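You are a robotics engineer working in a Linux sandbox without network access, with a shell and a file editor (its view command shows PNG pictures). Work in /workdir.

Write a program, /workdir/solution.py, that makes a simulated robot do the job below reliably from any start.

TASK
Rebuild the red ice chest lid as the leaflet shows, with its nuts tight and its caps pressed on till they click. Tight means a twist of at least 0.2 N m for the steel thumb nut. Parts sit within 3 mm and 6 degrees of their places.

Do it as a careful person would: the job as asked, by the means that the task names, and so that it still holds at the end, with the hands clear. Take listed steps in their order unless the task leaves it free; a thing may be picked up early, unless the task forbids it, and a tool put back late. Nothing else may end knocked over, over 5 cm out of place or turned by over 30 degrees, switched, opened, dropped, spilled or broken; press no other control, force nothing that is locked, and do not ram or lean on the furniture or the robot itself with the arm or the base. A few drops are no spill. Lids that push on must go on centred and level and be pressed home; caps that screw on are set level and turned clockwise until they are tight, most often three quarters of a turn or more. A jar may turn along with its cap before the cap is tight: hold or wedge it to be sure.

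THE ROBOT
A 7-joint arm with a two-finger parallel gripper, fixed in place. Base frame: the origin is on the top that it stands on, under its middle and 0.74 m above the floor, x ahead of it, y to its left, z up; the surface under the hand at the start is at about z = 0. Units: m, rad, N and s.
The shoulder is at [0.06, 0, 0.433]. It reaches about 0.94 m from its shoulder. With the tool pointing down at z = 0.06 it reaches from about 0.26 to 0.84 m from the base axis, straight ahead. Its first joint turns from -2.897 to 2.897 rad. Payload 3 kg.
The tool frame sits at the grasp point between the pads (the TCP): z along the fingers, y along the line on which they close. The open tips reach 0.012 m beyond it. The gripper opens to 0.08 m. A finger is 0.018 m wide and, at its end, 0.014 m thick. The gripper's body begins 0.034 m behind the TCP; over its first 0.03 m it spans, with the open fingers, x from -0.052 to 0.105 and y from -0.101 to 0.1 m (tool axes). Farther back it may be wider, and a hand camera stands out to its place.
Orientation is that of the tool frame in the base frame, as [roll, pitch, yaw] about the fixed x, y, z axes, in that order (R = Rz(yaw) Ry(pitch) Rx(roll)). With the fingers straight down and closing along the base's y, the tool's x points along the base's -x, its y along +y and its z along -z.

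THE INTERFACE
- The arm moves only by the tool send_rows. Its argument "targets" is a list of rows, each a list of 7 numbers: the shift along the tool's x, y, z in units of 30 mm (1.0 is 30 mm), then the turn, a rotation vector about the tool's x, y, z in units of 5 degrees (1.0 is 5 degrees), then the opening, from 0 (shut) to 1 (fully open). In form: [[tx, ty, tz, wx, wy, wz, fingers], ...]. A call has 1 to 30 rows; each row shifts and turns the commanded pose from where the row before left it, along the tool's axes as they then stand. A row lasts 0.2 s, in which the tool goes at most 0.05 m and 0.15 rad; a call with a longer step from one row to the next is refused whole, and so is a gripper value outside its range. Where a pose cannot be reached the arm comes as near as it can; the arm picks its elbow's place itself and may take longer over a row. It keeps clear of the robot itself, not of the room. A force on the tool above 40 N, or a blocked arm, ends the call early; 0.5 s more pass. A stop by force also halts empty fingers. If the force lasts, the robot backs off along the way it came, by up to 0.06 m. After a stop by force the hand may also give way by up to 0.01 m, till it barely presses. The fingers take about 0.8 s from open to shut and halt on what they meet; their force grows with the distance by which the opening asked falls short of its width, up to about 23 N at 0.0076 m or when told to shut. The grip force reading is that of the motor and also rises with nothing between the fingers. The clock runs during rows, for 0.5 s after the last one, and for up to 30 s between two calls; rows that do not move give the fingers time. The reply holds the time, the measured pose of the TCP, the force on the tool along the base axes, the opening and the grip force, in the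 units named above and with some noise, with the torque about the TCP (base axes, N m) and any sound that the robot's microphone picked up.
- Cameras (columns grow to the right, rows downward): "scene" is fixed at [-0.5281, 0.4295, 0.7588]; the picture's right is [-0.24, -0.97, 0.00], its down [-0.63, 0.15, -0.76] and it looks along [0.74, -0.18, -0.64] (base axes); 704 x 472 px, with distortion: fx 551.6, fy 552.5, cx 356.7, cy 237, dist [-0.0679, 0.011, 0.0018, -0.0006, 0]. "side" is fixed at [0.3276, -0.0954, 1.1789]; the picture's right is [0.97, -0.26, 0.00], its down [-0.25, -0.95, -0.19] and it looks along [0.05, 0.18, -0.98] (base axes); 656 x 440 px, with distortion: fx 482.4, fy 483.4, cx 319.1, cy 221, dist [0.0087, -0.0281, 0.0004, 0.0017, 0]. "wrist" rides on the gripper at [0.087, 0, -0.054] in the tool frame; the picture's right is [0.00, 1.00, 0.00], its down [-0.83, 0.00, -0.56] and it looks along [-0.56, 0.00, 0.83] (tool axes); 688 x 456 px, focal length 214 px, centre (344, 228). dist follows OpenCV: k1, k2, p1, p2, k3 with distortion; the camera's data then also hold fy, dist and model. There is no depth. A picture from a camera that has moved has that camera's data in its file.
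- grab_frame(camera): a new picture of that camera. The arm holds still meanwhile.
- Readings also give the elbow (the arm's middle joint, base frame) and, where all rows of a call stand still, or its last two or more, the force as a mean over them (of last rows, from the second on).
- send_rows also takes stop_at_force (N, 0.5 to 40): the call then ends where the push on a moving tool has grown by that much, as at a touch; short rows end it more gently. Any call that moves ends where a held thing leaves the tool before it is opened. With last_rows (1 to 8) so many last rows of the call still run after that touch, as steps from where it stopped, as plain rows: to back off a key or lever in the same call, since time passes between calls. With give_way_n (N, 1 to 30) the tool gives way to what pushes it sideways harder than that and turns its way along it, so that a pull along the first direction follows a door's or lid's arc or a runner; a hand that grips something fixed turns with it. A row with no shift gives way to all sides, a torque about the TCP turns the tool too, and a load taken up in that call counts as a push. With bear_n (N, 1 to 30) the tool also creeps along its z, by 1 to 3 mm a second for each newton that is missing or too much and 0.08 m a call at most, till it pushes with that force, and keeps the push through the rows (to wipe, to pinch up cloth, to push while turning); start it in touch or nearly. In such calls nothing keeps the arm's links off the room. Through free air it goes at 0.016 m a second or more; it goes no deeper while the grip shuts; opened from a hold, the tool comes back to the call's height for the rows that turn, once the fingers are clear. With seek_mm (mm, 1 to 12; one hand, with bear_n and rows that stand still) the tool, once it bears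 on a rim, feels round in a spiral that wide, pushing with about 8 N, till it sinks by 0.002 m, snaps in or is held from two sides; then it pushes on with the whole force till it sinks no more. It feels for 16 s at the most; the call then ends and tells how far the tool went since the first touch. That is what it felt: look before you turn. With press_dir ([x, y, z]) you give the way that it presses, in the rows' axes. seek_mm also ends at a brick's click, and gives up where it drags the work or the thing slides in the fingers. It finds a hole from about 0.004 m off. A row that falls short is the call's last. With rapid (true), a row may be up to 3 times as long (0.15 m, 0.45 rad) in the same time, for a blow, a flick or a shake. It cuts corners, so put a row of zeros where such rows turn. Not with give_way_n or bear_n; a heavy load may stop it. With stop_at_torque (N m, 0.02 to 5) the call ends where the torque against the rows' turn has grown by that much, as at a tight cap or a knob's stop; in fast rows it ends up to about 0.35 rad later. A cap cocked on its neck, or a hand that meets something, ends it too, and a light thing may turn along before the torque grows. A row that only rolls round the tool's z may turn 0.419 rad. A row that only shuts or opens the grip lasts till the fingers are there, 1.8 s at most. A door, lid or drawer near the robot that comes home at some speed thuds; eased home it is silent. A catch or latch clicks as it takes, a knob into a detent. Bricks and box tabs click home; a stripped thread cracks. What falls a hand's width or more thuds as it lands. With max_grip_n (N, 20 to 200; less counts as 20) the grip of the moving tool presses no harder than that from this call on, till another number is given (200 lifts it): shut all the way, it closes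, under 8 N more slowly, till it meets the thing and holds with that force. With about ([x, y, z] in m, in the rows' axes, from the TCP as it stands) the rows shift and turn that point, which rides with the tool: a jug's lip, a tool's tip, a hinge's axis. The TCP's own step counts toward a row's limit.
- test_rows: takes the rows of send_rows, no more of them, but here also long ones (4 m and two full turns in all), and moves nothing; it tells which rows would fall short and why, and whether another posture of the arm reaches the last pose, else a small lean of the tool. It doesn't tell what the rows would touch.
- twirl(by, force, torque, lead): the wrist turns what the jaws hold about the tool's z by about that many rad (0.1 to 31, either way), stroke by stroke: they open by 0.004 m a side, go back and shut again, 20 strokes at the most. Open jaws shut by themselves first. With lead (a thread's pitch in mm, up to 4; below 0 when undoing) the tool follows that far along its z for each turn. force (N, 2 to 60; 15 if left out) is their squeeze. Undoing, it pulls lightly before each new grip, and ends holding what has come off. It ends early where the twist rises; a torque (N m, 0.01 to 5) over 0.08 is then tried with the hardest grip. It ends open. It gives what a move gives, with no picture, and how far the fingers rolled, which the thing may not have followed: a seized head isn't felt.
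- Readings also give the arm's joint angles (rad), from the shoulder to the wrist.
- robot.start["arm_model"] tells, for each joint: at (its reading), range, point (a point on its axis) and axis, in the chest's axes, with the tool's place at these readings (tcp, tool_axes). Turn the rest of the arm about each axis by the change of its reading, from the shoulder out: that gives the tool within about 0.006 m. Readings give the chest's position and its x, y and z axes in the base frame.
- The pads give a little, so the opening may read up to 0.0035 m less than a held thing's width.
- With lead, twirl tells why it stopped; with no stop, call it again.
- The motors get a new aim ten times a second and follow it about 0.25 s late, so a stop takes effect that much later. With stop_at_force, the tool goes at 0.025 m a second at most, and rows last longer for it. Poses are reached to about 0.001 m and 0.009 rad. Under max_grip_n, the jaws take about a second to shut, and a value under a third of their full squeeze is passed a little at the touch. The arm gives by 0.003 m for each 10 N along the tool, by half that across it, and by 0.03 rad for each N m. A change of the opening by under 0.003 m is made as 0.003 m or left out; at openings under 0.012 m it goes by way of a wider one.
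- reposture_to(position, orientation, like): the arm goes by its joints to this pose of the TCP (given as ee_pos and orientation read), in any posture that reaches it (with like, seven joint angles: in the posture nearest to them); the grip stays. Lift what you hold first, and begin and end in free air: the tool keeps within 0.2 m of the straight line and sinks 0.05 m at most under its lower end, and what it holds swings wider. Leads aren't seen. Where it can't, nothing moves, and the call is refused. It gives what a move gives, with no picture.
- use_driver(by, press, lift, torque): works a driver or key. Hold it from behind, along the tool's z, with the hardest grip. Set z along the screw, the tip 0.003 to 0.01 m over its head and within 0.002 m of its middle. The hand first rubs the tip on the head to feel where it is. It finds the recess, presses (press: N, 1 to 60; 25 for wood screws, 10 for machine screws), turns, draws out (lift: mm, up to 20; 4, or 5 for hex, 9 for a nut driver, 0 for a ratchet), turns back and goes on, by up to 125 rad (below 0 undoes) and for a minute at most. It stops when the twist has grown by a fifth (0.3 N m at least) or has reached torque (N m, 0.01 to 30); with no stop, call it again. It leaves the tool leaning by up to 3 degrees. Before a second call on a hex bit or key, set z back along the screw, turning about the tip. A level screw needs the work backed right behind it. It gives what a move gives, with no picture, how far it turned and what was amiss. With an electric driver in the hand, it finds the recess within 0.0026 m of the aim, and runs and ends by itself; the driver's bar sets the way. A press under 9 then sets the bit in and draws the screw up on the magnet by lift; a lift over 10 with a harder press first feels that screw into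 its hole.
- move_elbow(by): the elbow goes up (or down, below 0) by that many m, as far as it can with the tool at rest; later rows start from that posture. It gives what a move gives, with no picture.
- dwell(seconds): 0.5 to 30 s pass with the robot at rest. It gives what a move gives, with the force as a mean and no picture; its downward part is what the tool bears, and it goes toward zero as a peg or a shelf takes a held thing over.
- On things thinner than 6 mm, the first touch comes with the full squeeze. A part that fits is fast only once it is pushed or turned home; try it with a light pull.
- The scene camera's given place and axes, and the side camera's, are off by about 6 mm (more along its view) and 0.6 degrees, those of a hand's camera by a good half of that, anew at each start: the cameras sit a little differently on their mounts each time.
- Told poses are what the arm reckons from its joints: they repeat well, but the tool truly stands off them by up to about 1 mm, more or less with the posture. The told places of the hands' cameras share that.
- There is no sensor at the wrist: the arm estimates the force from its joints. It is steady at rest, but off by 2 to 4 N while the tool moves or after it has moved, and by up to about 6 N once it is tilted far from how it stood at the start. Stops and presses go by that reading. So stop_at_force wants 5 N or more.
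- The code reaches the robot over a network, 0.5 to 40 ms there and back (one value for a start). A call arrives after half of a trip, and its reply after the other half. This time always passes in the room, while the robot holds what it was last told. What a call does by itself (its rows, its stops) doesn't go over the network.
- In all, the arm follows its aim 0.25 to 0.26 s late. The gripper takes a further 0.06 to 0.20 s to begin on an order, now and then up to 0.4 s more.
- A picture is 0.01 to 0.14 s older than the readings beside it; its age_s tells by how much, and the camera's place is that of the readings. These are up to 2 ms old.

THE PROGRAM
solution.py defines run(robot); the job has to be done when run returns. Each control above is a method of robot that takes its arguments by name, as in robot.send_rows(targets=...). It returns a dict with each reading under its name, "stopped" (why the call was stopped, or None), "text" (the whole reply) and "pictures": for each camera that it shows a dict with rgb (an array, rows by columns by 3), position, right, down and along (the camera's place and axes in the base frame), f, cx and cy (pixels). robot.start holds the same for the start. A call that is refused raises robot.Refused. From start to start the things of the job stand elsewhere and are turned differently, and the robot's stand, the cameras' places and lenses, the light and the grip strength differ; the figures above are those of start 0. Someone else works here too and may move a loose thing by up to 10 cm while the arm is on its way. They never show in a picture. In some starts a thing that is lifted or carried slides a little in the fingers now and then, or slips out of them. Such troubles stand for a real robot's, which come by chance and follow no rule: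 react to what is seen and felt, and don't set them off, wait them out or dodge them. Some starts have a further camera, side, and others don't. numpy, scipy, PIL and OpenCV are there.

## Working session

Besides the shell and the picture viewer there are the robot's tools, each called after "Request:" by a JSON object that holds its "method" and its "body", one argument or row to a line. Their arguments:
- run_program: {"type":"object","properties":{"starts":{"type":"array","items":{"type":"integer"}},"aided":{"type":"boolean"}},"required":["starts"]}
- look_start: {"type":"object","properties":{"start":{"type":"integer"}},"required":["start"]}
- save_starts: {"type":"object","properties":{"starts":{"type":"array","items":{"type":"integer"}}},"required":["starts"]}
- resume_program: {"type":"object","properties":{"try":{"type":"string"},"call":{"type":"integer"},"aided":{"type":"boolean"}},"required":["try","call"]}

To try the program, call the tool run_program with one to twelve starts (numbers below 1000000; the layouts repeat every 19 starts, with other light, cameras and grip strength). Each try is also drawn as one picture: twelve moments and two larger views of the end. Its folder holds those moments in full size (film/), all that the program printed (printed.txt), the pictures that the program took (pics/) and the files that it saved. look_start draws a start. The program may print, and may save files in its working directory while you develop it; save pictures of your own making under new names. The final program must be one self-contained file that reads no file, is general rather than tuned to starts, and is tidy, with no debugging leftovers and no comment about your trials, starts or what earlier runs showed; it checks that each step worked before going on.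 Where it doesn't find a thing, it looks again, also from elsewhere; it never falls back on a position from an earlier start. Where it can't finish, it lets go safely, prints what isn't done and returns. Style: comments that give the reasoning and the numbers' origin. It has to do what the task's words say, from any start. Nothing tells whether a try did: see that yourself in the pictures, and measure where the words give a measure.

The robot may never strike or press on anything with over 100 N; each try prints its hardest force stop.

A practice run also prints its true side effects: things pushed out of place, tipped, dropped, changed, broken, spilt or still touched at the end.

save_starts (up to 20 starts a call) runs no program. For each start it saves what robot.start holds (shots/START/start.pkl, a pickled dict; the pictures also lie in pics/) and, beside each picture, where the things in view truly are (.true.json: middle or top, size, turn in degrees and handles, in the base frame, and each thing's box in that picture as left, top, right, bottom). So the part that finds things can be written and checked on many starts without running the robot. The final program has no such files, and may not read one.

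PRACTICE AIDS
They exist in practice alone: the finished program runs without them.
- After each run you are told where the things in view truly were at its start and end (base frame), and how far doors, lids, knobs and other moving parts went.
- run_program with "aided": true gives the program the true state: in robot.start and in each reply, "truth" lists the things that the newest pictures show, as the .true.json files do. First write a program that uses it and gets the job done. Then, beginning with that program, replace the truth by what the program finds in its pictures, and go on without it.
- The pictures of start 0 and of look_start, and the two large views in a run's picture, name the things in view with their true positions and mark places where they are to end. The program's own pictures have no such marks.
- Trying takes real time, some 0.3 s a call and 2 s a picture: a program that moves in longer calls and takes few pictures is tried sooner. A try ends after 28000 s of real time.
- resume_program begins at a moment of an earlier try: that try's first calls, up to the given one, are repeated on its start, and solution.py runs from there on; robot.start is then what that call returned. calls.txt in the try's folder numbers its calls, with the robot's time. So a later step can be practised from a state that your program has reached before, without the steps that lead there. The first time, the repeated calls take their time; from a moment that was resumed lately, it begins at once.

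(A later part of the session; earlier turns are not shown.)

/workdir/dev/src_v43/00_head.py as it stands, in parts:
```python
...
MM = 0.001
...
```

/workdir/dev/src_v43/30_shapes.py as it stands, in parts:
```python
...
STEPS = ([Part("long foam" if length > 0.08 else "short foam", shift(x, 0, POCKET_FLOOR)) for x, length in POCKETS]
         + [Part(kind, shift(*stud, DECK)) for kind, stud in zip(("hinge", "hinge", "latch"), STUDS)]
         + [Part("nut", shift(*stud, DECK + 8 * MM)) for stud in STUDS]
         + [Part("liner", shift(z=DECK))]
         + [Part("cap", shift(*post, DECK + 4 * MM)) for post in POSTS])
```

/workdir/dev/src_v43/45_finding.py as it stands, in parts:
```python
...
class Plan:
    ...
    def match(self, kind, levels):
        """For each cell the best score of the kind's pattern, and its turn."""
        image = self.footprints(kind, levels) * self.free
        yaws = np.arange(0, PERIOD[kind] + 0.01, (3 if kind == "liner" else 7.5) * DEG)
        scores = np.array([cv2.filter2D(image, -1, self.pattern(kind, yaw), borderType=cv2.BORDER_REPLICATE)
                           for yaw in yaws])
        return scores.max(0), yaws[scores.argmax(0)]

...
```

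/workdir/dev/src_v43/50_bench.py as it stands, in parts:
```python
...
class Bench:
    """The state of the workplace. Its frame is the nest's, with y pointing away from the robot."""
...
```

View /workdir/dev/plan.png

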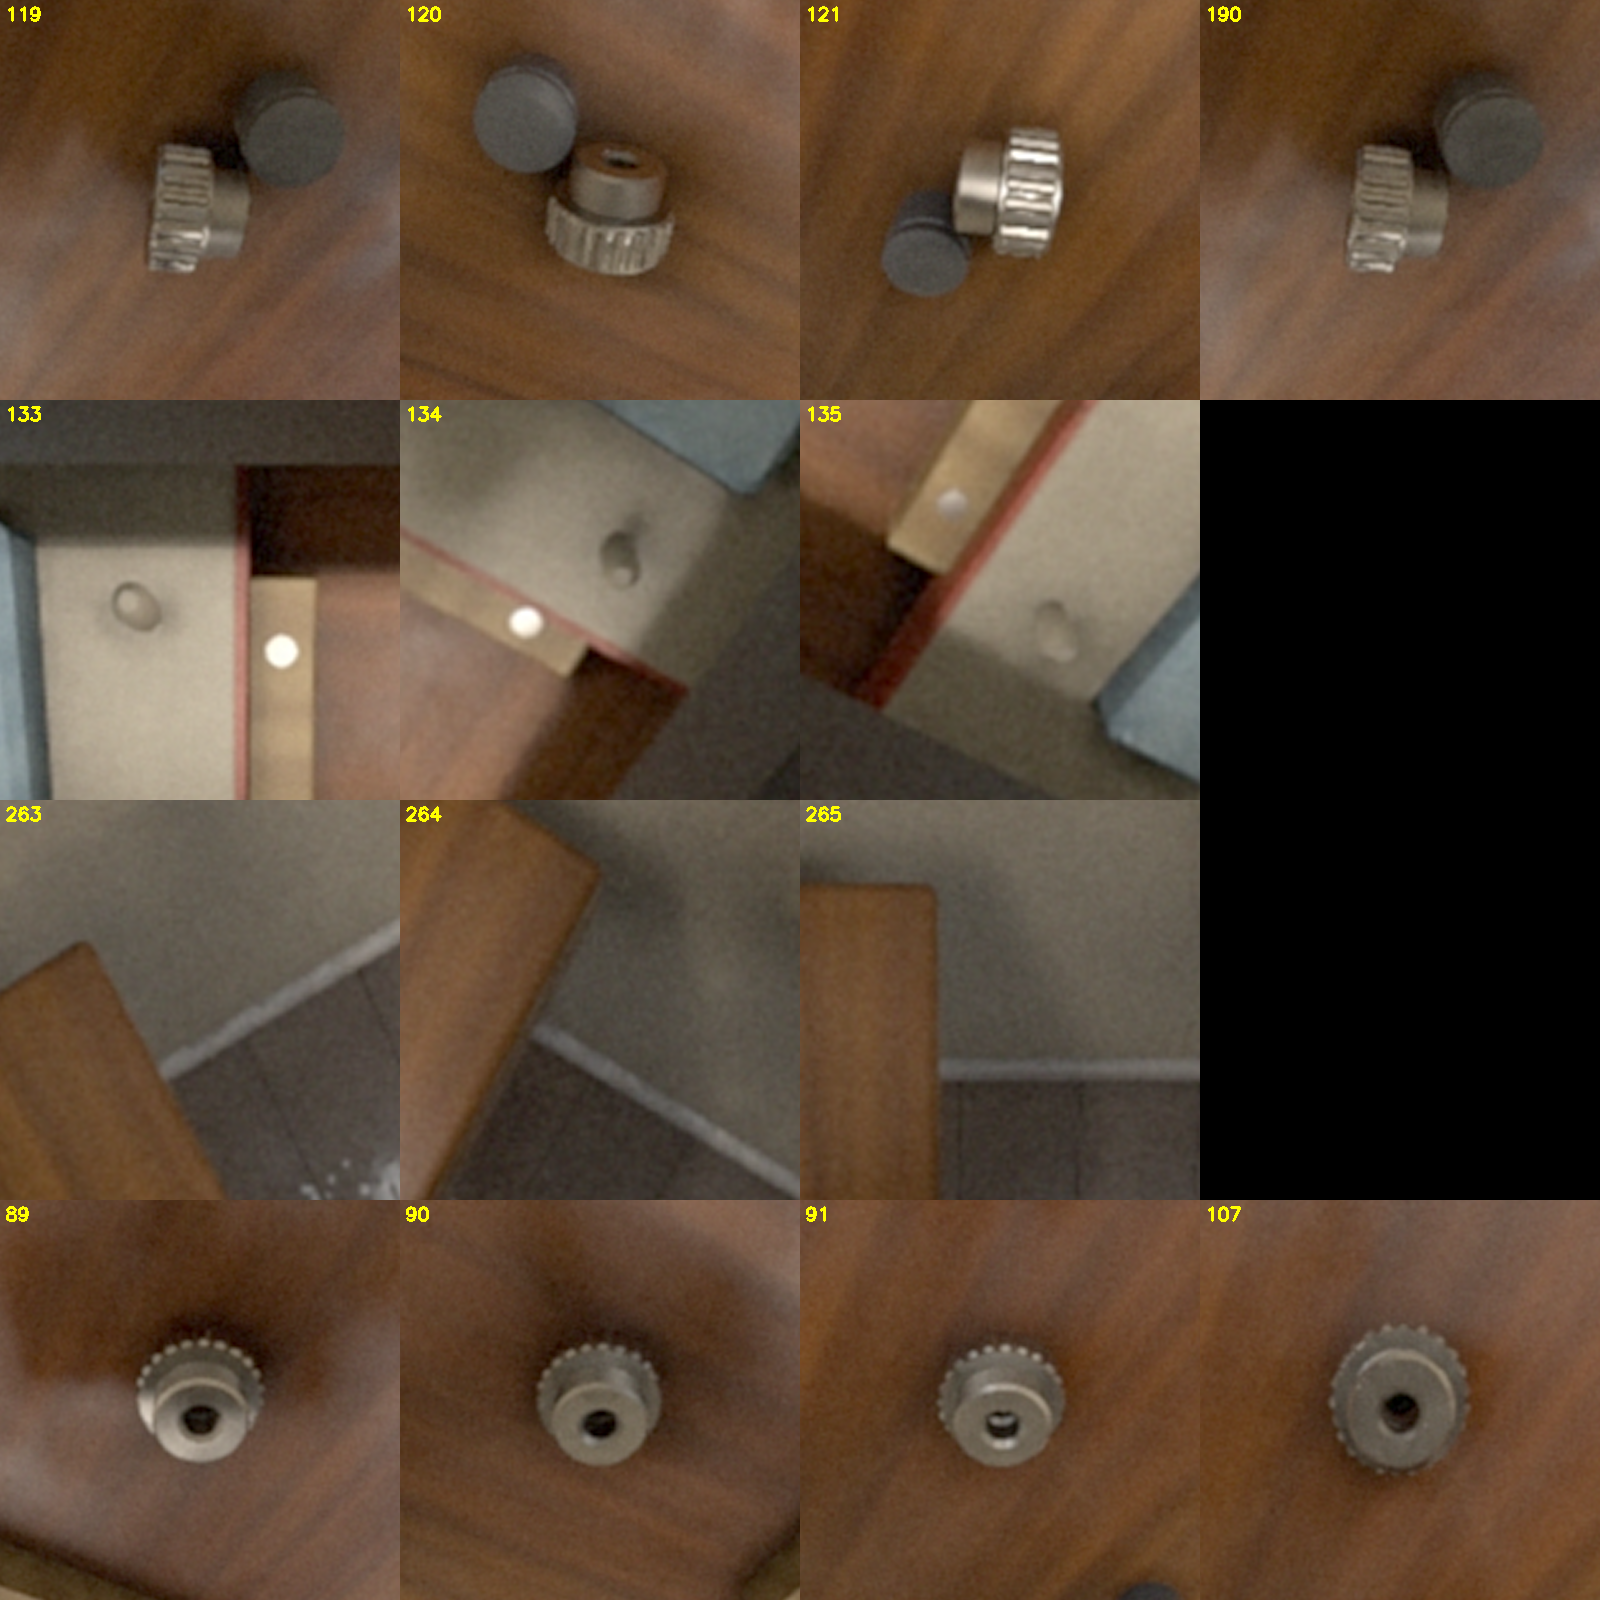

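```bash
cd /workdir/dev; cat > studies.py <<'EOF'
"""All recorded studies: (run, kind, pics, middle, merit, tilt, step, next line)."""
from data import *
import re,os
def all_studies():
    out=[]
    for d in sorted(glob.glob('/workdir/runs/02[2-9]_start*')+glob.glob('/workdir/runs/03*_start*')):
        if not os.path.exists(d+'/state.pkl'): continue
        name=os.path.basename(d); lines=open(d+'/log.txt').read().split('\n'); ks=[]; step=-1; spot=None; since=[]
        for i,line in enumerate(lines):
            if 'grab_frame pic' in line: since.append(int(line.split()[-1]))
            if line.startswith('# ====='): step+=1
            if line.startswith(('# spot','# change')): since=[]
            m=re.match(r'# studied (.*) \[(.*)\] (\S+) tilt (\S+)',line)
            if m and len(since)>=2:
                nxt=next((l for l in lines[i+1:] if l.startswith(('# studied','# inspect','## '))),'')
                out.append(dict(run=name,kind=m[1],pics=since[-3:],middle=np.array(m[2].split(),float)*MM,merit=float(m[3]),tilt=float(m[4]),step=max(step,0),nxt=nxt[2:40]))
    return out
def bench_for(s,R):
    e=R.d['end']; b=Bench(); b.frame,b.nest=e['frame'],e['nest']; b.shell=R.pics[s['pics'][-1]]['shell']; b.mounted=STEPS[:s['step']]; return b
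if __name__=='__main__':
    for i,s in enumerate(all_studies()): print(i,s['run'],s['kind'],s['pics'],(s['middle']/MM).round().astype(int),s['merit'],round(s['tilt']),s['nxt'])
EOF
python3 studies.py | cut -c1-150; cat mc/a.txt | grep -c SHOVE; grep "FAIL\|DONE" mc/a.txt
```

```text
0 023_start2 hinge [41, 42, 43] [1 0 0] 0.46 87 inspect [('hinge', 0.39, 47)] [-1.11 -
1 023_start2 hinge [50, 51, 52] [1 0 0] 0.38 89 studied hinge [ 0.67 -0.2   0.01] 0.56
2 023_start2 hinge [53, 54, 55] [1 0 0] 0.56 2 inspect [('hinge', 0.81, 161)] [ 0.58 
3 023_start2 hinge [63, 64, 65] [1 0 0] 0.65 0 inspect [('hinge', 0.75, 157)] [ 1.15 
4 023_start2 nut [95, 96, 97] [1 0 0] 0.7 4 inspect [('nut', 0.66, 61)] [-0.31 -0.
5 023_start2 cap [125, 126, 127] [0 0 0] 0.76 180 inspect [('cap', 0.82, 40)] [-0.33 -0.
6 023_start2 cap [136, 137, 138] [0 0 0] 0.68 0 inspect [('cap', 0.77, 40)] [0.45 0.56
7 023_start9 long foam [23, 24, 25] [1 0 0] 0.98 1 inspect [('long foam', 0.94, 90)] [-0.
8 023_start9 long foam [46, 47, 48] [1 0 0] 0.96 1 inspect [('long foam', 0.95, 91)] [-0.
9 024_start76 long foam [21, 22, 23] [123 253  35] 0.51 4 studied long foam [165.67 282.92  41.1
10 024_start76 long foam [24, 25, 26] [166 283  41] 0.43 9 studied long foam [ 72.68 186.54  62.3
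11 024_start76 long foam [27, 28, 29] [ 73 187  62] 0.63 22 inspect [('long foam', 0.9, 86), ('sho
12 024_start76 long foam [35, 36, 37] [511 249  15] 0.95 0 inspect [('long foam', 0.99, 95)] [-0.
13 024_start76 long foam [43, 44, 45] [511 252  15] 0.86 0 inspect [('long foam', 1.0, 96)] [-0.1
14 024_start76 long foam [51, 52, 53] [510 252  15] 0.82 0 inspect [('long foam', 0.99, 95)] [ 0.
15 024_start76 long foam [59, 60, 61] [510 251  16] 0.82 2 inspect [('long foam', 0.99, 95)] [ 0.
16 024_start76 long foam [67, 68, 69] [511 252  15] 0.84 0 inspect [('long foam', 0.99, 95)] [-0.
17 024_start76 long foam [75, 76, 77] [511 252  15] 0.86 0 inspect [('long foam', 0.99, 95)] [ 0.
18 024_start76 long foam [83, 84, 85] [511 251  15] 0.92 0 inspect [('long foam', 0.99, 95)] [ 0.
19 024_start76 long foam [91, 92, 93] [511 251  15] 0.92 1   the long foam's seat is out of reach
20 024_start76 long foam [99, 100, 101] [511 251  15] 0.81 0 inspect [('long foam', 1.0, 96)] [ 0.1
21 024_start76 long foam [107, 108, 109] [510 252  15] 0.89 0 inspect [('long foam', 0.99, 95)] [-0.
22 024_start76 long foam [115, 116, 117] [511 252  15] 0.83 0 inspect [('long foam', 1.0, 96)] [ 0.1
23 024_start76 long foam [123, 124, 125] [510 252  15] 0.89 0 inspect [('long foam', 0.99, 95)] [-0.
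24 024_start76 long foam [131, 132, 133] [511 251  15] 0.92 0 inspect [('long foam', 1.0, 96)] [ 0.2
25 024_start76 long foam [139, 140, 141] [511 252  15] 0.83 0 inspect [('long foam', 1.0, 96)] [-0.0
26 024_start76 long foam [147, 148, 149] [511 251  15] 0.88 0 inspect [('long foam', 1.0, 96)] [-0.0
27 024_start76 long foam [155, 156, 157] [510 252  15] 0.91 0   the long foam's seat is out of reach
28 024_start76 long foam [163, 164, 165] [510 252  15] 0.89 0 inspect [('long foam', 0.99, 95)] [-0.
29 024_start76 long foam [171, 172, 173] [511 251  15] 0.85 0 inspect [('long foam', 0.99, 95)] [0.1
30 024_start76 long foam [181, 182, 183] [511 251  15] 0.87 0 inspect [('long foam', 0.99, 95)] [ 0.
31 024_start76 long foam [189, 190, 191] [510 252  15] 0.82 0 inspect [('long foam', 1.0, 96)] [ 0.2
32 024_start76 long foam [197, 198, 199] [511 251  15] 0.89 0 inspect [('long foam', 1.0, 96)] [-0.3
33 024_start76 long foam [205, 206, 207] [512 252  15] 0.9 0 inspect [('long foam', 1.0, 96)] [ 0.0
34 024_start76 long foam [213, 214, 215] [510 251  15] 0.87 0 inspect [('long foam', 1.0, 96)] [-0.0
35 024_start76 long foam [221, 222, 223] [511 251  15] 0.83 0 inspect [('long foam', 0.99, 95)] [ 0.
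36 024_start76 long foam [229, 230, 231] [511 252  15] 0.86 1 inspect [('long foam', 0.99, 95)] [ 0.
37 024_start76 long foam [237, 238, 239] [512 251  15] 0.91 0   the long foam's seat is out of reach
38 024_start76 long foam [245, 246, 247] [511 250  15] 0.85 0 inspect [('long foam', 0.99, 95)] [-0.
39 024_start76 long foam [253, 254, 255] [511 250  15] 0.88 0 inspect [('long foam', 0.99, 95)] [-0.
40 024_start76 long foam [261, 262, 263] [511 251  15] 0.88 0 inspect [('long foam', 1.0, 96)] [ 0.0
41 024_start76 long foam [269, 270, 271] [512 252  15] 0.84 0 inspect [('long foam', 1.0, 96)] [ 0.1
42 024_start76 long foam [277, 278, 279] [510 251  15] 0.89 0 inspect [('long foam', 1.0, 96)] [ 0.3
43 024_start76 long foam [285, 286, 287] [510 252  15] 0.87 0 inspect [('long foam', 0.99, 95)] [ 0.
44 024_start76 long foam [293, 294, 295] [509 253  15] 0.9 1 inspect [('long foam', 1.0, 96)] [ 0.1
45 024_start76 long foam [301, 302, 303] [510 252  15] 0.88 0   the long foam's seat is out of reach
46 024_start76 long foam [309, 310, 311] [510 251  15] 0.92 0 inspect [('long foam', 1.0, 96)] [ 0.0
47 024_start76 long foam [317, 318, 319] [511 252  15] 0.9 1 inspect [('long foam', 0.99, 95)] [ 0.
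48 024_start76 long foam [325, 326, 327] [511 251  15] 0.87 0 inspect [('long foam', 1.0, 96)] [ 0.4
49 024_start76 long foam [333, 334, 335] [511 251  15] 0.91 0 inspect [('long foam', 1.0, 96)] [ 0.3
50 024_start76 long foam [341, 342, 343] [512 251  15] 0.86 0 inspect [('long foam', 0.99, 95)] [-0.
51 024_start76 long foam [349, 350, 351] [511 252  15] 0.88 0 inspect [('long foam', 1.0, 96)] [-0.1
52 024_start76 long foam [357, 358, 359] [511 250  15] 0.93 0 inspect [('long foam', 1.0, 96)] [ 0.1
53 024_start76 long foam [365, 366, 367] [511 251  15] 0.9 0   the long foam's seat is out of reach
54 024_start76 long foam [373, 374, 375] [512 251  15] 0.82 0 inspect [('long foam', 1.0, 96)] [-0.0
55 024_start76 long foam [381, 382, 383] [510 251  15] 0.83 1 inspect [('long foam', 0.99, 95)] [ 0.
56 024_start76 long foam [389, 390, 391] [511 251  15] 0.88 1 inspect [('long foam', 1.0, 96)] [-0.1
57 024_start76 long foam [397, 398, 399] [511 251  15] 0.87 0 inspect [('long foam', 1.0, 96)] [-0.0
58 024_start76 long foam [405, 406, 407] [511 250  15] 0.85 0 inspect [('long foam', 1.0, 96)] [-0.1
59 024_start76 long foam [413, 414, 415] [511 252  16] 0.82 0 inspect [('long foam', 1.0, 96)] [-0.0
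60 024_start76 long foam [421, 422, 423] [511 250  15] 0.93 0 inspect [('long foam', 1.0, 96)] [ 0.1
61 024_start76 long foam [429, 430, 431] [511 251  15] 0.91 1   the long foam's seat is out of reach
62 024_start76 long foam [437, 438, 439] [511 251  15] 0.88 0 inspect [('long foam', 1.0, 96)] [ 0.1
63 024_start76 long foam [445, 446, 447] [511 251  15] 0.94 1 inspect [('long foam', 1.0, 96)] [-0.0
64 024_start76 long foam [453, 454, 455] [512 250  15] 0.87 1 inspect [('long foam', 1.0, 96)] [-0.1
65 024_start76 long foam [461, 462, 463] [510 251  15] 0.92 0 inspect [('long foam', 1.0, 96)] [ 0.0
66 024_start76 long foam [469, 470, 471] [511 252  15] 0.79 1 inspect [('long foam', 1.0, 96)] [ 0.1
67 024_start76 long foam [477, 478, 479] [511 251  15] 0.85 0 inspect [('long foam', 0.99, 95)] [ 0.
68 024_start76 long foam [485, 486, 487] [510 251  15] 0.89 0 inspect [('long foam', 1.0, 96)] [-0.1
69 024_start76 long foam [493, 494, 495] [511 250  15] 0.86 0   the long foam's seat is out of reach
70 024_start76 long foam [501, 502, 503] [511 251  15] 0.89 0 inspect [('long foam', 0.99, 95)] [ 0.
71 024_start76 long foam [509, 510, 511] [510 251  15] 0.91 0 inspect [('long foam', 1.0, 96)] [-0.0
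72 024_start76 long foam [517, 518, 519] [510 251  15] 0.87 0 inspect [('long foam', 0.99, 95)] [-0.
73 024_start76 long foam [525, 526, 527] [511 251  15] 0.82 1 inspect [('long foam', 1.0, 96)] [ 0.0
74 024_start76 long foam [533, 534, 535] [511 251  15] 0.88 0 inspect [('long foam', 1.0, 96)] [-0.3
75 024_start76 long foam [541, 542, 543] [511 252  15] 0.87 0 inspect [('long foam', 1.0, 96)] [ 0.1
76 024_start76 long foam [549, 550, 551] [510 250  15] 0.86 0 inspect [('long foam', 1.0, 96)] [-0.0
77 024_start76 long foam [557, 558, 559] [511 251  15] 0.83 0   the long foam's seat is out of reach
78 024_start77 long foam [34, 35, 36] [  64 -319   14] 0.99 1 inspect [('long foam', 0.99, 95)] [-0.
79 024_start77 liner [79, 80, 81] [ 663 -205   16] 0.82 0 inspect [('liner', 0.68, 89)] [-0.07  
80 024_start80 nut [66, 67, 68] [  53 -321   12] 0.48 64 studied nut [ 205.81 -334.28    5.96] 
81 024_start80 nut [69, 70, 71] [ 206 -334    6] 0.31 28 studied nut [ 548.17 -334.31    9.83] 
82 024_start80 nut [74, 75, 76] [ 548 -334   10] 0.3 62 inspect [('nut', 0.73, 77)] [0.74 0.43
83 024_start80 nut [83, 84, 85] [  63 -313    9] 0.5 10 studied nut [ 209.13 -330.37   10.67] 
84 024_start80 nut [86, 87, 88] [ 209 -330   11] 0.28 135 studied nut [ 221.77 -178.36   17.24] 
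85 024_start80 nut [89, 90, 91] [ 222 -178   17] 0.23 90 inspect [('nut', 0.87, 82)] [ 0.03 -0.
86 024_start81 long foam [26, 27, 28] [ 406 -290   15] 0.86 2 inspect [('long foam', 0.9, 86)] [-0.2
87 024_start82 liner [160, 161, 162] [248 371  15] 0.79 0 inspect [('liner', 0.75, 100)] [-0.86 
88 024_start82 cap [178, 179, 180] [353 -97   7] 0.65 0 inspect [('cap', 0.9, 47)] [-0.01  0.4
89 024_start88 long foam [20, 21, 22] [123 262  46] 0.49 83 studied long foam [163.53 298.99  41.2
90 024_start88 long foam [23, 24, 25] [164 299  41] 0.46 2 studied long foam [ 80.01 206.55  51.6
91 024_start88 long foam [26, 27, 28] [ 80 207  52] 0.39 42 inspect [('long foam', 0.25, 22)] [ 0.
92 024_start88 long foam [32, 33, 34] [123 267  42] 0.49 78 studied long foam [ 82.77 222.54  41.9
93 024_start88 long foam [35, 36, 37] [ 83 223  42] 0.57 80 inspect [('long foam', 0.95, 91), ('sh
94 024_start88 long foam [46, 47, 48] [601 206  15] 0.98 1 inspect [('long foam', 0.99, 95)] [-0.
95 024_start88 long foam [54, 55, 56] [601 207  15] 0.98 0 inspect [('long foam', 0.99, 95)] [-0.
96 024_start88 long foam [62, 63, 64] [601 206  15] 0.98 0 inspect [('long foam', 0.98, 94)] [-0.
97 024_start88 long foam [70, 71, 72] [601 207  15] 0.99 0 inspect [('long foam', 1.0, 96)] [-0.0
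98 024_start88 long foam [78, 79, 80] [601 206  15] 0.97 0 inspect [('long foam', 1.0, 96)] [-0.0
99 024_start88 long foam [86, 87, 88] [601 206  15] 0.99 0 inspect [('long foam', 0.99, 95)] [-0.
100 024_start88 long foam [94, 95, 96] [601 206  15] 0.95 0 inspect [('long foam', 1.0, 96)] [-0.1
101 024_start88 long foam [102, 103, 104] [600 206  15] 0.97 0   the long foam's seat is out of reach
102 024_start88 long foam [110, 111, 112] [600 206  15] 1.0 1 inspect [('long foam', 1.0, 96)] [-0.1
103 024_start88 long foam [118, 119, 120] [601 206  15] 0.98 0 inspect [('long foam', 0.97, 93)] [0.0
104 024_start88 long foam [126, 127, 128] [601 206  15] 1.0 0 inspect [('long foam', 0.98, 94)] [-0.
105 024_start88 long foam [134, 135, 136] [599 206  15] 1.0 0 inspect [('long foam', 1.0, 96)] [-0.1
106 024_start88 long foam [142, 143, 144] [601 206  15] 0.97 0 inspect [('long foam', 1.0, 96)] [-0.4
107 024_start88 long foam [150, 151, 152] [601 207  15] 0.99 0 inspect [('long foam', 0.98, 94)] [-0.
108 024_start88 long foam [158, 159, 160] [601 208  15] 1.0 0 inspect [('long foam', 1.0, 96)] [-0.0
109 024_start88 long foam [166, 167, 168] [600 206  15] 0.96 0   the long foam's seat is out of reach
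110 024_start88 long foam [174, 175, 176] [601 207  15] 0.99 1 inspect [('long foam', 0.99, 95)] [-0.
111 024_start88 long foam [182, 183, 184] [601 207  15] 0.93 1 inspect [('long foam', 0.99, 95)] [-0.
112 024_start88 long foam [190, 191, 192] [601 206  15] 0.95 0 inspect [('long foam', 1.0, 96)] [0.06
113 024_start88 long foam [198, 199, 200] [600 206  15] 0.94 0 inspect [('long foam', 1.0, 96)] [-0.4
114 024_start88 long foam [206, 207, 208] [600 207  15] 0.98 1 inspect [('long foam', 1.0, 96)] [-0.0
115 024_start88 long foam [214, 215, 216] [600 207  15] 0.99 1 inspect [('long foam', 0.98, 94)] [-0.
116 024_start88 long foam [222, 223, 224] [601 206  15] 0.97 0 inspect [('long foam', 0.98, 94)] [-0.
117 024_start88 long foam [230, 231, 232] [600 207  15] 1.0 0   the long foam's seat is out of reach
118 024_start88 long foam [238, 239, 240] [600 207  15] 0.98 1 inspect [('long foam', 0.99, 95)] [-0.
119 024_start88 long foam [246, 247, 248] [602 206  15] 0.99 1 inspect [('long foam', 0.98, 94)] [-0.
120 024_start88 long foam [254, 255, 256] [601 207  15] 1.0 0 inspect [('long foam', 0.98, 94)] [-0.
121 024_start88 long foam [262, 263, 264] [600 207  15] 0.98 0 inspect [('long foam', 0.99, 95)] [-0.
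122 024_start88 long foam [270, 271, 272] [600 208  15] 1.0 0 inspect [('long foam', 0.99, 95)] [-0.
123 024_start88 long foam [278, 279, 280] [601 207  15] 0.96 1 inspect [('long foam', 0.99, 95)] [-0.
124 024_start88 long foam [286, 287, 288] [600 206  15] 0.94 0 inspect [('long foam', 0.99, 95)] [0.0
125 024_start88 long foam [294, 295, 296] [600 206  15] 0.99 1   the long foam's seat is out of reach
126 024_start88 long foam [302, 303, 304] [601 207  15] 0.99 0 inspect [('long foam', 1.0, 96)] [0.05
127 024_start88 long foam [310, 311, 312] [601 206  15] 0.99 1 inspect [('long foam', 0.99, 95)] [-0.
128 024_start88 long foam [318, 319, 320] [601 207  15] 0.99 1 inspect [('long foam', 0.97, 93)] [-0.
129 024_start88 long foam [326, 327, 328] [601 206  15] 0.97 0 inspect [('long foam', 0.99, 95)] [-0.
130 024_start88 long foam [334, 335, 336] [601 206  15] 0.96 1 inspect [('long foam', 0.99, 95)] [-0.
131 024_start88 long foam [342, 343, 344] [602 206  15] 0.94 0 inspect [('long foam', 0.99, 95)] [-0.
132 024_start88 long foam [350, 351, 352] [601 207  15] 0.95 0 inspect [('long foam', 1.0, 96)] [0.03
133 024_start88 long foam [358, 359, 360] [601 206  15] 0.9 0   the long foam's seat is out of reach
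134 024_start88 long foam [366, 367, 368] [602 206  15] 0.98 1 inspect [('long foam', 0.99, 95)] [-0.
135 024_start88 long foam [374, 375, 376] [601 207  15] 0.99 0 inspect [('long foam', 0.99, 95)] [-0.
136 024_start88 long foam [382, 383, 384] [601 207  15] 0.98 0 inspect [('long foam', 0.99, 95)] [-0.
137 024_start88 long foam [390, 391, 392] [601 207  15] 0.95 0 inspect [('long foam', 0.99, 95)] [-0.
138 024_start88 long foam [398, 399, 400] [600 206  15] 1.0 1 inspect [('long foam', 1.0, 96)] [-0.3
139 024_start88 long foam [406, 407, 408] [601 206  15] 0.99 0 inspect [('long foam', 0.98, 94)] [0.1
140 024_start88 long foam [414, 415, 416] [600 206  15] 0.99 1 inspect [('long foam', 1.0, 96)] [-0.1
141 024_start88 long foam [422, 423, 424] [600 207  15] 0.97 1   the long foam's seat is out of reach
142 024_start88 long foam [430, 431, 432] [601 207  15] 1.0 1 inspect [('long foam', 0.99, 95)] [-0.
143 024_start88 long foam [438, 439, 440] [600 206  15] 0.92 1 inspect [('long foam', 0.99, 95)] [-0.
144 024_start88 long foam [446, 447, 448] [601 207  15] 0.89 1 inspect [('long foam', 0.99, 95)] [-0.
145 024_start88 long foam [454, 455, 456] [600 207  15] 1.0 0 inspect [('long foam', 0.98, 94)] [-0.
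146 024_start88 long foam [462, 463, 464] [600 206  15] 0.99 1 inspect [('long foam', 0.99, 95)] [-0.
147 024_start88 long foam [470, 471, 472] [601 207  15] 0.98 1 inspect [('long foam', 0.99, 95)] [-0.
148 024_start88 long foam [478, 479, 480] [601 207  15] 1.0 0 inspect [('long foam', 1.0, 96)] [-0.2
149 024_start88 long foam [486, 487, 488] [601 205  15] 0.96 1   the long foam's seat is out of reach
150 024_start88 long foam [494, 495, 496] [601 207  15] 0.97 0 inspect [('long foam', 1.0, 96)] [-0.0
< truncated lines 152-202 >
...81 415  15] 0.84 0 inspect [('long foam', 1.0, 96)] [ 0.5
202 024_start92 long foam [343, 344, 345] [480 415  15] 0.81 0 inspect [('long foam', 1.0, 96)] [ 0.1
203 024_start92 long foam [351, 352, 353] [481 416  15] 0.86 0   the long foam's seat is out of reach
204 024_start92 long foam [359, 360, 361] [480 416  15] 0.88 0 inspect [('long foam', 0.99, 95)] [ 0.
205 024_start92 long foam [367, 368, 369] [480 416  15] 0.94 0 inspect [('long foam', 1.0, 96)] [ 0.5
206 024_start92 long foam [375, 376, 377] [480 415  15] 0.76 0 inspect [('long foam', 0.99, 95)] [ 0.
207 024_start92 long foam [383, 384, 385] [481 416  15] 0.96 0 inspect [('long foam', 1.0, 96)] [ 0.2
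208 024_start92 long foam [391, 392, 393] [479 416  15] 0.86 1 inspect [('long foam', 0.99, 95)] [0.5
209 024_start92 long foam [399, 400, 401] [480 415  15] 0.92 1 inspect [('long foam', 1.0, 96)] [-0.2
210 024_start92 long foam [407, 408, 409] [481 415  15] 0.89 1 inspect [('long foam', 1.0, 96)] [ 0.0
211 024_start92 long foam [415, 416, 417] [481 415  15] 0.94 1   the long foam's seat is out of reach
212 024_start92 long foam [423, 424, 425] [480 416  15] 0.92 1 inspect [('long foam', 1.0, 96)] [ 0.4
213 024_start92 long foam [431, 432, 433] [481 415  15] 0.92 1 inspect [('long foam', 1.0, 96)] [ 0.1
214 024_start92 long foam [439, 440, 441] [480 416  15] 0.74 0 inspect [('long foam', 1.0, 96)] [ 0.0
215 024_start92 long foam [447, 448, 449] [480 415  15] 0.76 1 inspect [('long foam', 0.98, 94)] [ 0.
216 024_start92 long foam [455, 456, 457] [481 416  15] 0.76 1 inspect [('long foam', 0.99, 95)] [ 0.
217 024_start92 long foam [463, 464, 465] [480 415  15] 0.88 0 inspect [('long foam', 1.0, 96)] [ 0.3
218 024_start92 long foam [471, 472, 473] [480 416  15] 0.79 0 inspect [('long foam', 1.0, 96)] [ 0. 
219 024_start92 long foam [479, 480, 481] [480 415  15] 0.94 1   the long foam's seat is out of reach
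220 024_start92 long foam [487, 488, 489] [480 415  15] 0.91 0 inspect [('long foam', 1.0, 96)] [0.01
221 024_start92 long foam [495, 496, 497] [480 415  15] 0.76 0 inspect [('long foam', 0.99, 95)] [ 0.
222 024_start92 long foam [503, 504, 505] [480 414  15] 0.86 0 inspect [('long foam', 0.99, 95)] [ 0.
223 024_start92 long foam [511, 512, 513] [481 415  15] 0.99 0 inspect [('long foam', 1.0, 96)] [ 0.1
224 024_start92 long foam [519, 520, 521] [480 415  15] 0.92 0 inspect [('long foam', 0.99, 95)] [ 0.
225 024_start92 long foam [527, 528, 529] [479 415  15] 0.93 0 inspect [('long foam', 1.0, 96)] [ 0.6
226 024_start92 long foam [535, 536, 537] [480 416  15] 0.87 0 inspect [('long foam', 1.0, 96)] [ 0.3
227 024_start92 long foam [543, 544, 545] [480 416  15] 0.76 1   the long foam's seat is out of reach
228 024_start92 long foam [551, 552, 553] [481 416  15] 0.94 1 inspect [('long foam', 0.99, 95)] [-0.
229 024_start92 long foam [559, 560, 561] [480 416  15] 0.82 0 inspect [('long foam', 1.0, 96)] [ 0.3
230 024_start92 long foam [567, 568, 569] [479 415  15] 0.96 0 inspect [('long foam', 0.93, 89)] [ 0.
231 024_start92 long foam [575, 576, 577] [480 415  15] 0.98 0 inspect [('long foam', 1.0, 96)] [ 0.3
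232 024_start92 long foam [583, 584, 585] [480 415  15] 0.82 0 inspect [('long foam', 0.95, 91)] [-0.
233 024_start92 long foam [591, 592, 593] [480 416  15] 0.79 0 inspect [('long foam', 1.0, 96)] [ 0.1
234 024_start92 long foam [599, 600, 601] [481 415  15] 0.96 0 inspect [('long foam', 0.99, 95)] [-0.
235 024_start92 long foam [607, 608, 609] [481 415  15] 0.71 2   the long foam's seat is out of reach
236 025_start100 long foam [25, 26, 27] [ 406 -288   15] 1.0 0 inspect [('long foam', 1.0, 96)] [-0.5
237 025_start104 long foam [22, 23, 24] [598 326  15] 0.95 1 inspect [('long foam', 0.97, 93)] [-0.
238 025_start104 long foam [45, 46, 47] [599 329  15] 0.97 2 inspect [('long foam', 0.89, 85)] [0.1
239 025_start104 latch [68, 69, 70] [208 173  33] 0.77 2 inspect [('nut', 0.87, 80), ('cap', 0.
240 025_start107 cap [115, 116, 117] [121 340  60] 0.33 91 studied cap [300.95 347.57  45.47] 0.2
241 025_start107 cap [118, 119, 120] [301 348  45] 0.27 86 studied cap [127.99 334.45  60.05] 0.3
242 025_start107 cap [121, 122, 123] [128 334  60] 0.36 93 studied cap [178.64 120.85   7.37] 0.8
243 025_start107 cap [127, 128, 129] [179 121   7] 0.86 0   no cap can be reached; trying again
244 025_start107 cap [145, 146, 147] [138 153   8] 0.34 109 studied cap [157.21 202.56  37.41] 0.4
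245 025_start107 cap [148, 149, 150] [157 203  37] 0.45 84 studied cap [141.03 172.86  32.56] 0.4
246 025_start107 cap [151, 152, 153] [141 173  33] 0.47 96 studied cap [424.75 437.22   7.97] 0.1
247 025_start107 cap [157, 158, 159] [425 437   8] 0.17 96   no cap can be reached; trying again
248 025_start108 long foam [41, 42, 43] [ 294 -216   15] 0.62 1 inspect [('long foam', 0.97, 93)] [-0.
249 025_start111 long foam [41, 42, 43] [358  41  14] 0.91 0 inspect [('long foam', 0.91, 87)] [0.2
250 025_start111 latch [65, 66, 67] [210 171  33] 0.69 2 inspect [('nut', 0.74, 67), ('cap', 0.
251 025_start112 nut [57, 58, 59] [ -11 -403    8] 0.58 6 inspect [('nut', 0.83, 78)] [-0.03 -0.
252 025_start113 long foam [20, 21, 22] [ 255 -172   31] 0.74 13 inspect [('long foam', 1.0, 80)] [0.14
253 025_start113 long foam [27, 28, 29] [  -7 -289   15] 0.99 0 inspect [('long foam', 0.97, 93)] [-0.
254 025_start95 latch [65, 66, 67] [211 174  32] 0.61 0 inspect [('nut', 0.86, 81), ('cap', 0.
255 026_start114 short foam [43, 44, 45] [528 393  15] 0.84 1 inspect [('short foam', 0.94, 73)] [-0
256 026_start114 long foam [63, 64, 65] [570 345  14] 0.8 1 inspect [('long foam', 0.89, 85)] [ 0.
257 026_start114 cap [122, 123, 124] [480 423   8] 0.53 84 inspect [('cap', 0.8, 41)] [-2.22  0.9
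258 026_start114 cap [131, 132, 133] [486 407   7] 0.85 1 inspect [('cap', 0.77, 40)] [ 0.85 -0.
259 026_start115 long foam [36, 37, 38] [450 -56  15] 0.95 1 inspect [('long foam', 0.89, 85)] [-0.
260 026_start117 short foam [59, 60, 61] [390 380  28] 0.0 25 studied short foam [487.55  19.82  25.
261 026_start117 short foam [62, 63, 64] [488  20  26] 0.02 21 studied short foam [403.73 311.33  65.
262 026_start117 short foam [65, 66, 67] [404 311  65] 0.17 10 studied short foam [-383.57   54.71   
263 026_start117 short foam [81, 82, 83] [-384   55   28] 0.43 21   no short foam can be reached; trying
264 026_start122 nut [63, 64, 65] [ 703 -100    8] 0.58 2 inspect [('nut', 0.51, 47)] [-1.19  0.
265 026_start122 cap [93, 94, 95] [ 589 -167    9] 0.54 90 inspect [('cap', 0.63, 33)] [-0.92  0.
266 026_start122 cap [102, 103, 104] [ 605 -179    7] 0.82 0 inspect [('cap', 0.9, 47)] [-0.25 -0.5
267 026_start123 long foam [22, 23, 24] [599 323  14] 0.8 1 inspect [('long foam', 0.95, 91)] [-0.
268 026_start123 long foam [45, 46, 47] [602 324  15] 0.87 5 inspect [('long foam', 1.0, 96)] [ 0.3
269 026_start124 long foam [20, 21, 22] [ 259 -220   21] 0.69 0 inspect [('short foam', 1.0, 78), ('lo
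270 026_start126 hinge [65, 66, 67] [ 52 233  19] 0.48 89 studied hinge [ 33.61 170.9   13.49] 0
271 026_start126 hinge [68, 69, 70] [ 34 171  13] 0.63 30   no hinge can be reached; trying agai
272 026_start129 long foam [20, 21, 22] [ 355 -287   15] 0.62 2 inspect [('long foam', 1.0, 96)] [ 1.0
273 026_start129 short foam [44, 45, 46] [ 589 -387   15] 0.7 2 inspect [('short foam', 0.9, 70)] [-1.
274 026_start129 long foam [57, 58, 59] [ 291 -225   15] 0.72 3 inspect [('long foam', 0.98, 94)] [ 0.
275 026_start130 liner [76, 77, 78] [190 264  49] 0.72 2 inspect [('liner', 0.55, 82)] [ 1.51 -
276 026_start130 liner [83, 84, 85] [507  56  16] 0.83 0 inspect [('liner', 0.74, 109)] [-0.45 
277 027_start133 latch [54, 55, 56] [605 366   6] 0.86 1 inspect [('latch', 0.83, 159)] [-0.54 
278 027_start133 latch [64, 65, 66] [585 339   7] 0.86 1 inspect [('latch', 0.87, 167)] [-0.57 
279 027_start133 nut [77, 78, 79] [363 290  22] 0.15 90 studied nut [ 45.13 230.6    9.39] 0.0
280 027_start133 nut [80, 81, 82] [ 45 231   9] 0.01 141 studied nut [ 51.99 218.4    7.4 ] 0.0
281 027_start133 nut [83, 84, 85] [ 52 218   7] 0.04 93 studied nut [438.32 264.44   7.29] 0.5
282 027_start133 nut [89, 90, 91] [438 264   7] 0.52 1 studied nut [588.71 139.27  11.41] 0.2
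283 027_start133 nut [92, 93, 94] [589 139  11] 0.27 28 studied nut [218.09  58.54  11.85] 0.3
284 027_start133 nut [95, 96, 97] [218  59  12] 0.34 128 studied nut [438.62 264.57   8.81] 0.6
285 027_start133 nut [107, 108, 109] [439 265   9] 0.65 178 inspect [('nut', 0.85, 99)] [-0.46 -0.
286 027_start133 nut [116, 117, 118] [508 347   5] 0.39 29 studied nut [484.19 359.2   11.82] 0.4
287 027_start133 nut [119, 120, 121] [484 359  12] 0.47 92 studied nut [215.04  57.01   8.65] 0.3
288 027_start133 nut [122, 123, 124] [215  57   9] 0.35 90 studied nut [ 25.13 203.89  10.42] 0.0
289 027_start133 nut [127, 128, 129] [ 25 204  10] 0.04 86 studied nut [140.18 347.71  51.78] 0.3
290 027_start133 nut [130, 131, 132] [140 348  52] 0.36 88 studied nut [ 69.18 224.86  26.18] 0.5
291 027_start133 nut [133, 134, 135] [ 69 225  26] 0.54 102 studied nut [507.69 347.17  11.62] 0.3
292 027_start133 nut [144, 145, 146] [508 347  12] 0.38 132 studied nut [ 815.54 -123.73    0.8 ] 
293 027_start133 nut [147, 148, 149] [ 816 -124    1] 0.38 96 studied nut [ 703.92 -120.98    9.93] 
294 027_start133 nut [150, 151, 152] [ 704 -121   10] 0.22 37 studied nut [ 68.37 228.83  36.68] 0.4
295 027_start133 nut [157, 158, 159] [ 68 229  37] 0.41 117 studied nut [ 26.61 188.31  13.21] 0.1
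296 027_start133 nut [160, 161, 162] [ 27 188  13] 0.16 64 studied nut [305.82 349.01  48.93] 0.3
297 027_start133 nut [163, 164, 165] [306 349  49] 0.35 118 studied nut [214.91  54.37  14.3 ] 0.2
298 027_start133 nut [169, 170, 171] [215  54  14] 0.24 91 studied nut [-160.3   230.3    11.65] 
299 027_start133 nut [172, 173, 174] [-160  230   12] 0.53 91 studied nut [325.48 131.64  13.97] 0.3
300 027_start133 nut [175, 176, 177] [325 132  14] 0.32 85 studied nut [506.85 345.54   7.57] 0.4
301 027_start133 nut [187, 188, 189] [507 346   8] 0.4 35 studied nut [487.47 351.97  12.07] 0.5
302 027_start133 nut [190, 191, 192] [487 352  12] 0.51 89 studied nut [ 803.69 -126.41    8.5 ] 
303 027_start133 nut [193, 194, 195] [ 804 -126    8] 0.45 95 inspect [('nut', 0.73, 67), ('cap', 0.
304 027_start133 nut [205, 206, 207] [115 337  62] 0.37 89 studied nut [131.41 338.94  65.42] 0.3
305 027_start133 nut [208, 209, 210] [131 339  65] 0.35 88 studied nut [506.19 347.37  10.26] 0.4
306 027_start133 nut [220, 221, 222] [506 347  10] 0.4 66 studied nut [ 697.4  -121.15   13.15] 
307 027_start133 nut [223, 224, 225] [ 697 -121   13] 0.23 78 studied nut [ 805.14 -126.09   11.72] 
308 027_start133 nut [226, 227, 228] [ 805 -126   12] 0.49 94 inspect [('nut', 0.82, 76), ('cap', 0.
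309 027_start133 nut [237, 238, 239] [ 810 -127   10] 0.44 90 studied nut [ 38.76 245.56  12.43] 0.0
310 027_start133 nut [242, 243, 244] [ 39 246  12] 0.0 91 studied nut [ 39.71 218.02   7.09] 0.1
311 027_start133 nut [245, 246, 247] [ 40 218   7] 0.1 90 studied nut [ 72.61 225.33  27.22] 0.4
312 027_start133 nut [248, 249, 250] [ 73 225  27] 0.42 147 studied nut [508.68 347.06   7.87] 0.3
313 027_start133 nut [260, 261, 262] [509 347   8] 0.39 28 studied nut [ 806.84 -126.29    8.16] 
314 027_start133 nut [263, 264, 265] [ 807 -126    8] 0.51 95 studied nut [ 747.32 -123.09   10.08] 
315 027_start133 nut [266, 267, 268] [ 747 -123   10] 0.37 90 inspect [('nut', 0.3, 29)] [ 2.71 -1.4
316 027_start133 nut [276, 277, 278] [ 808 -127   10] 0.49 94 studied nut [ 49.3  227.72   4.28] 0.1
317 027_start133 nut [281, 282, 283] [ 49 228   4] 0.1 63 studied nut [ 47.57 217.32  11.87] 0.0
318 027_start133 nut [284, 285, 286] [ 48 217  12] 0.0 130 studied nut [ 68.67 229.79  34.92] 0.3
319 027_start133 nut [287, 288, 289] [ 69 230  35] 0.36 13 studied nut [506.23 345.59  12.66] 0.4
320 027_start133 nut [299, 300, 301] [506 346  13] 0.4 88 studied nut [ 747.37 -123.49   12.13] 
321 027_start133 nut [302, 303, 304] [ 747 -123   12] 0.48 86 studied nut [ 808.37 -126.09    9.25] 
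322 027_start133 nut [305, 306, 307] [ 808 -126    9] 0.51 95 inspect [('nut', 0.49, 46)] [0.28 4.4 
323 027_start133 nut [312, 313, 314] [ 806 -127    8] 0.54 94 studied nut [589.17 117.9   11.98] 0.0
324 027_start133 nut [315, 316, 317] [589 118  12] 0.01 90 studied nut [ 51.83 232.56   7.45] 0.1
325 027_start133 nut [320, 321, 322] [ 52 233   7] 0.12 41 studied nut [ 50.87 183.14  16.88] 0.3
326 027_start133 nut [323, 324, 325] [ 51 183  17] 0.35 83 studied nut [ 63.63 215.96  10.56] 0.0
327 027_start133 nut [326, 327, 328] [ 64 216  11] 0.01 66 
328 027_start136 cap [227, 228, 229] [423 506  50] 0.86 1 inspect [('cap', 0.92, 48)] [-0.07  0.
329 027_start136 cap [236, 237, 238] [430 242   7] 0.89 1 inspect [('cap', 0.88, 46)] [ 0.53 -0.
330 027_start138 long foam [26, 27, 28] [ 378 -272   15] 1.0 0 inspect [('long foam', 0.98, 94)] [-0.
331 027_start138 nut [132, 133, 134] [ 285 -125    6] 0.47 10 studied nut [ 181.38 -353.8    13.01] 
332 027_start138 nut [135, 136, 137] [ 181 -354   13] 0.3 85 studied nut [ 337.12 -446.14    9.  ] 
333 027_start138 nut [138, 139, 140] [ 337 -446    9] 0.0 0 studied nut [ 599.69 -147.14   18.31] 
334 027_start138 nut [143, 144, 145] [ 600 -147   18] 0.0 39 studied nut [705.81 -53.18   9.  ] 0.0
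335 027_start138 nut [146, 147, 148] [706 -53   9] 0.0 0 studied nut [ 410.77 -102.81   12.91] 
336 027_start138 nut [149, 150, 151] [ 411 -103   13] 0.01 42 studied nut [ 308.39 -100.84    8.11] 
337 027_start138 nut [164, 165, 166] [ 308 -101    8] 0.8 4 inspect [('nut', 0.79, 73)] [-0.57 -0.
338 027_start138 liner [203, 204, 205] [ 75 359  22] 0.77 8 inspect [('liner', 0.78, 102)] [1.35 0
339 027_start138 liner [212, 213, 214] [ 248 -233   16] 0.76 0 inspect [('liner', 0.8, 121)] [ 0.62 -
340 027_start141 hinge [41, 42, 43] [ 365 -191    4] 0.86 2 inspect [('hinge', 0.9, 179), ('hinge'
341 027_start141 nut [66, 67, 68] [ 578 -287   12] 0.37 63 studied nut [ 919.82 -217.33    9.  ] 
342 027_start141 nut [69, 70, 71] [ 920 -217    9] 0.0 0 studied nut [ 876.07 -217.93    9.  ] 
343 027_start141 nut [72, 73, 74] [ 876 -218    9] 0.0 0 studied nut [210.75  32.33   9.  ] 0.0
344 027_start141 nut [77, 78, 79] [211  32   9] 0.0 0 studied nut [186.2   -0.78   9.  ] 0.0
345 027_start141 nut [80, 81, 82] [186  -1   9] 0.0 0 studied nut [327.34 115.1    8.79] 0.0
346 027_start141 nut [83, 84, 85] [327 115   9] 0.01 26 studied nut [ 578.84 -287.71   11.57] 
347 027_start141 nut [94, 95, 96] [ 579 -288   12] 0.47 64 studied nut [ 551.85 -730.9     6.6 ] 
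348 027_start141 nut [97, 98, 99] [ 552 -731    7] 0.37 70 inspect [('nut', 0.75, 80)] [-0.8   0.
349 027_start141 nut [106, 107, 108] [ 596 -265    8] 0.7 6 inspect [('nut', 0.78, 70)] [ 0.49 -0.
350 027_start145 nut [71, 72, 73] [403   7   9] 0.76 3 inspect [('nut', 0.74, 70)] [ 0.08 -0.
351 027_start151 nut [62, 63, 64] [ 444 -587    8] 0.8 4 inspect [('nut', 0.82, 74)] [-0.06  0.
10
[  67s] DONE 0 270
```

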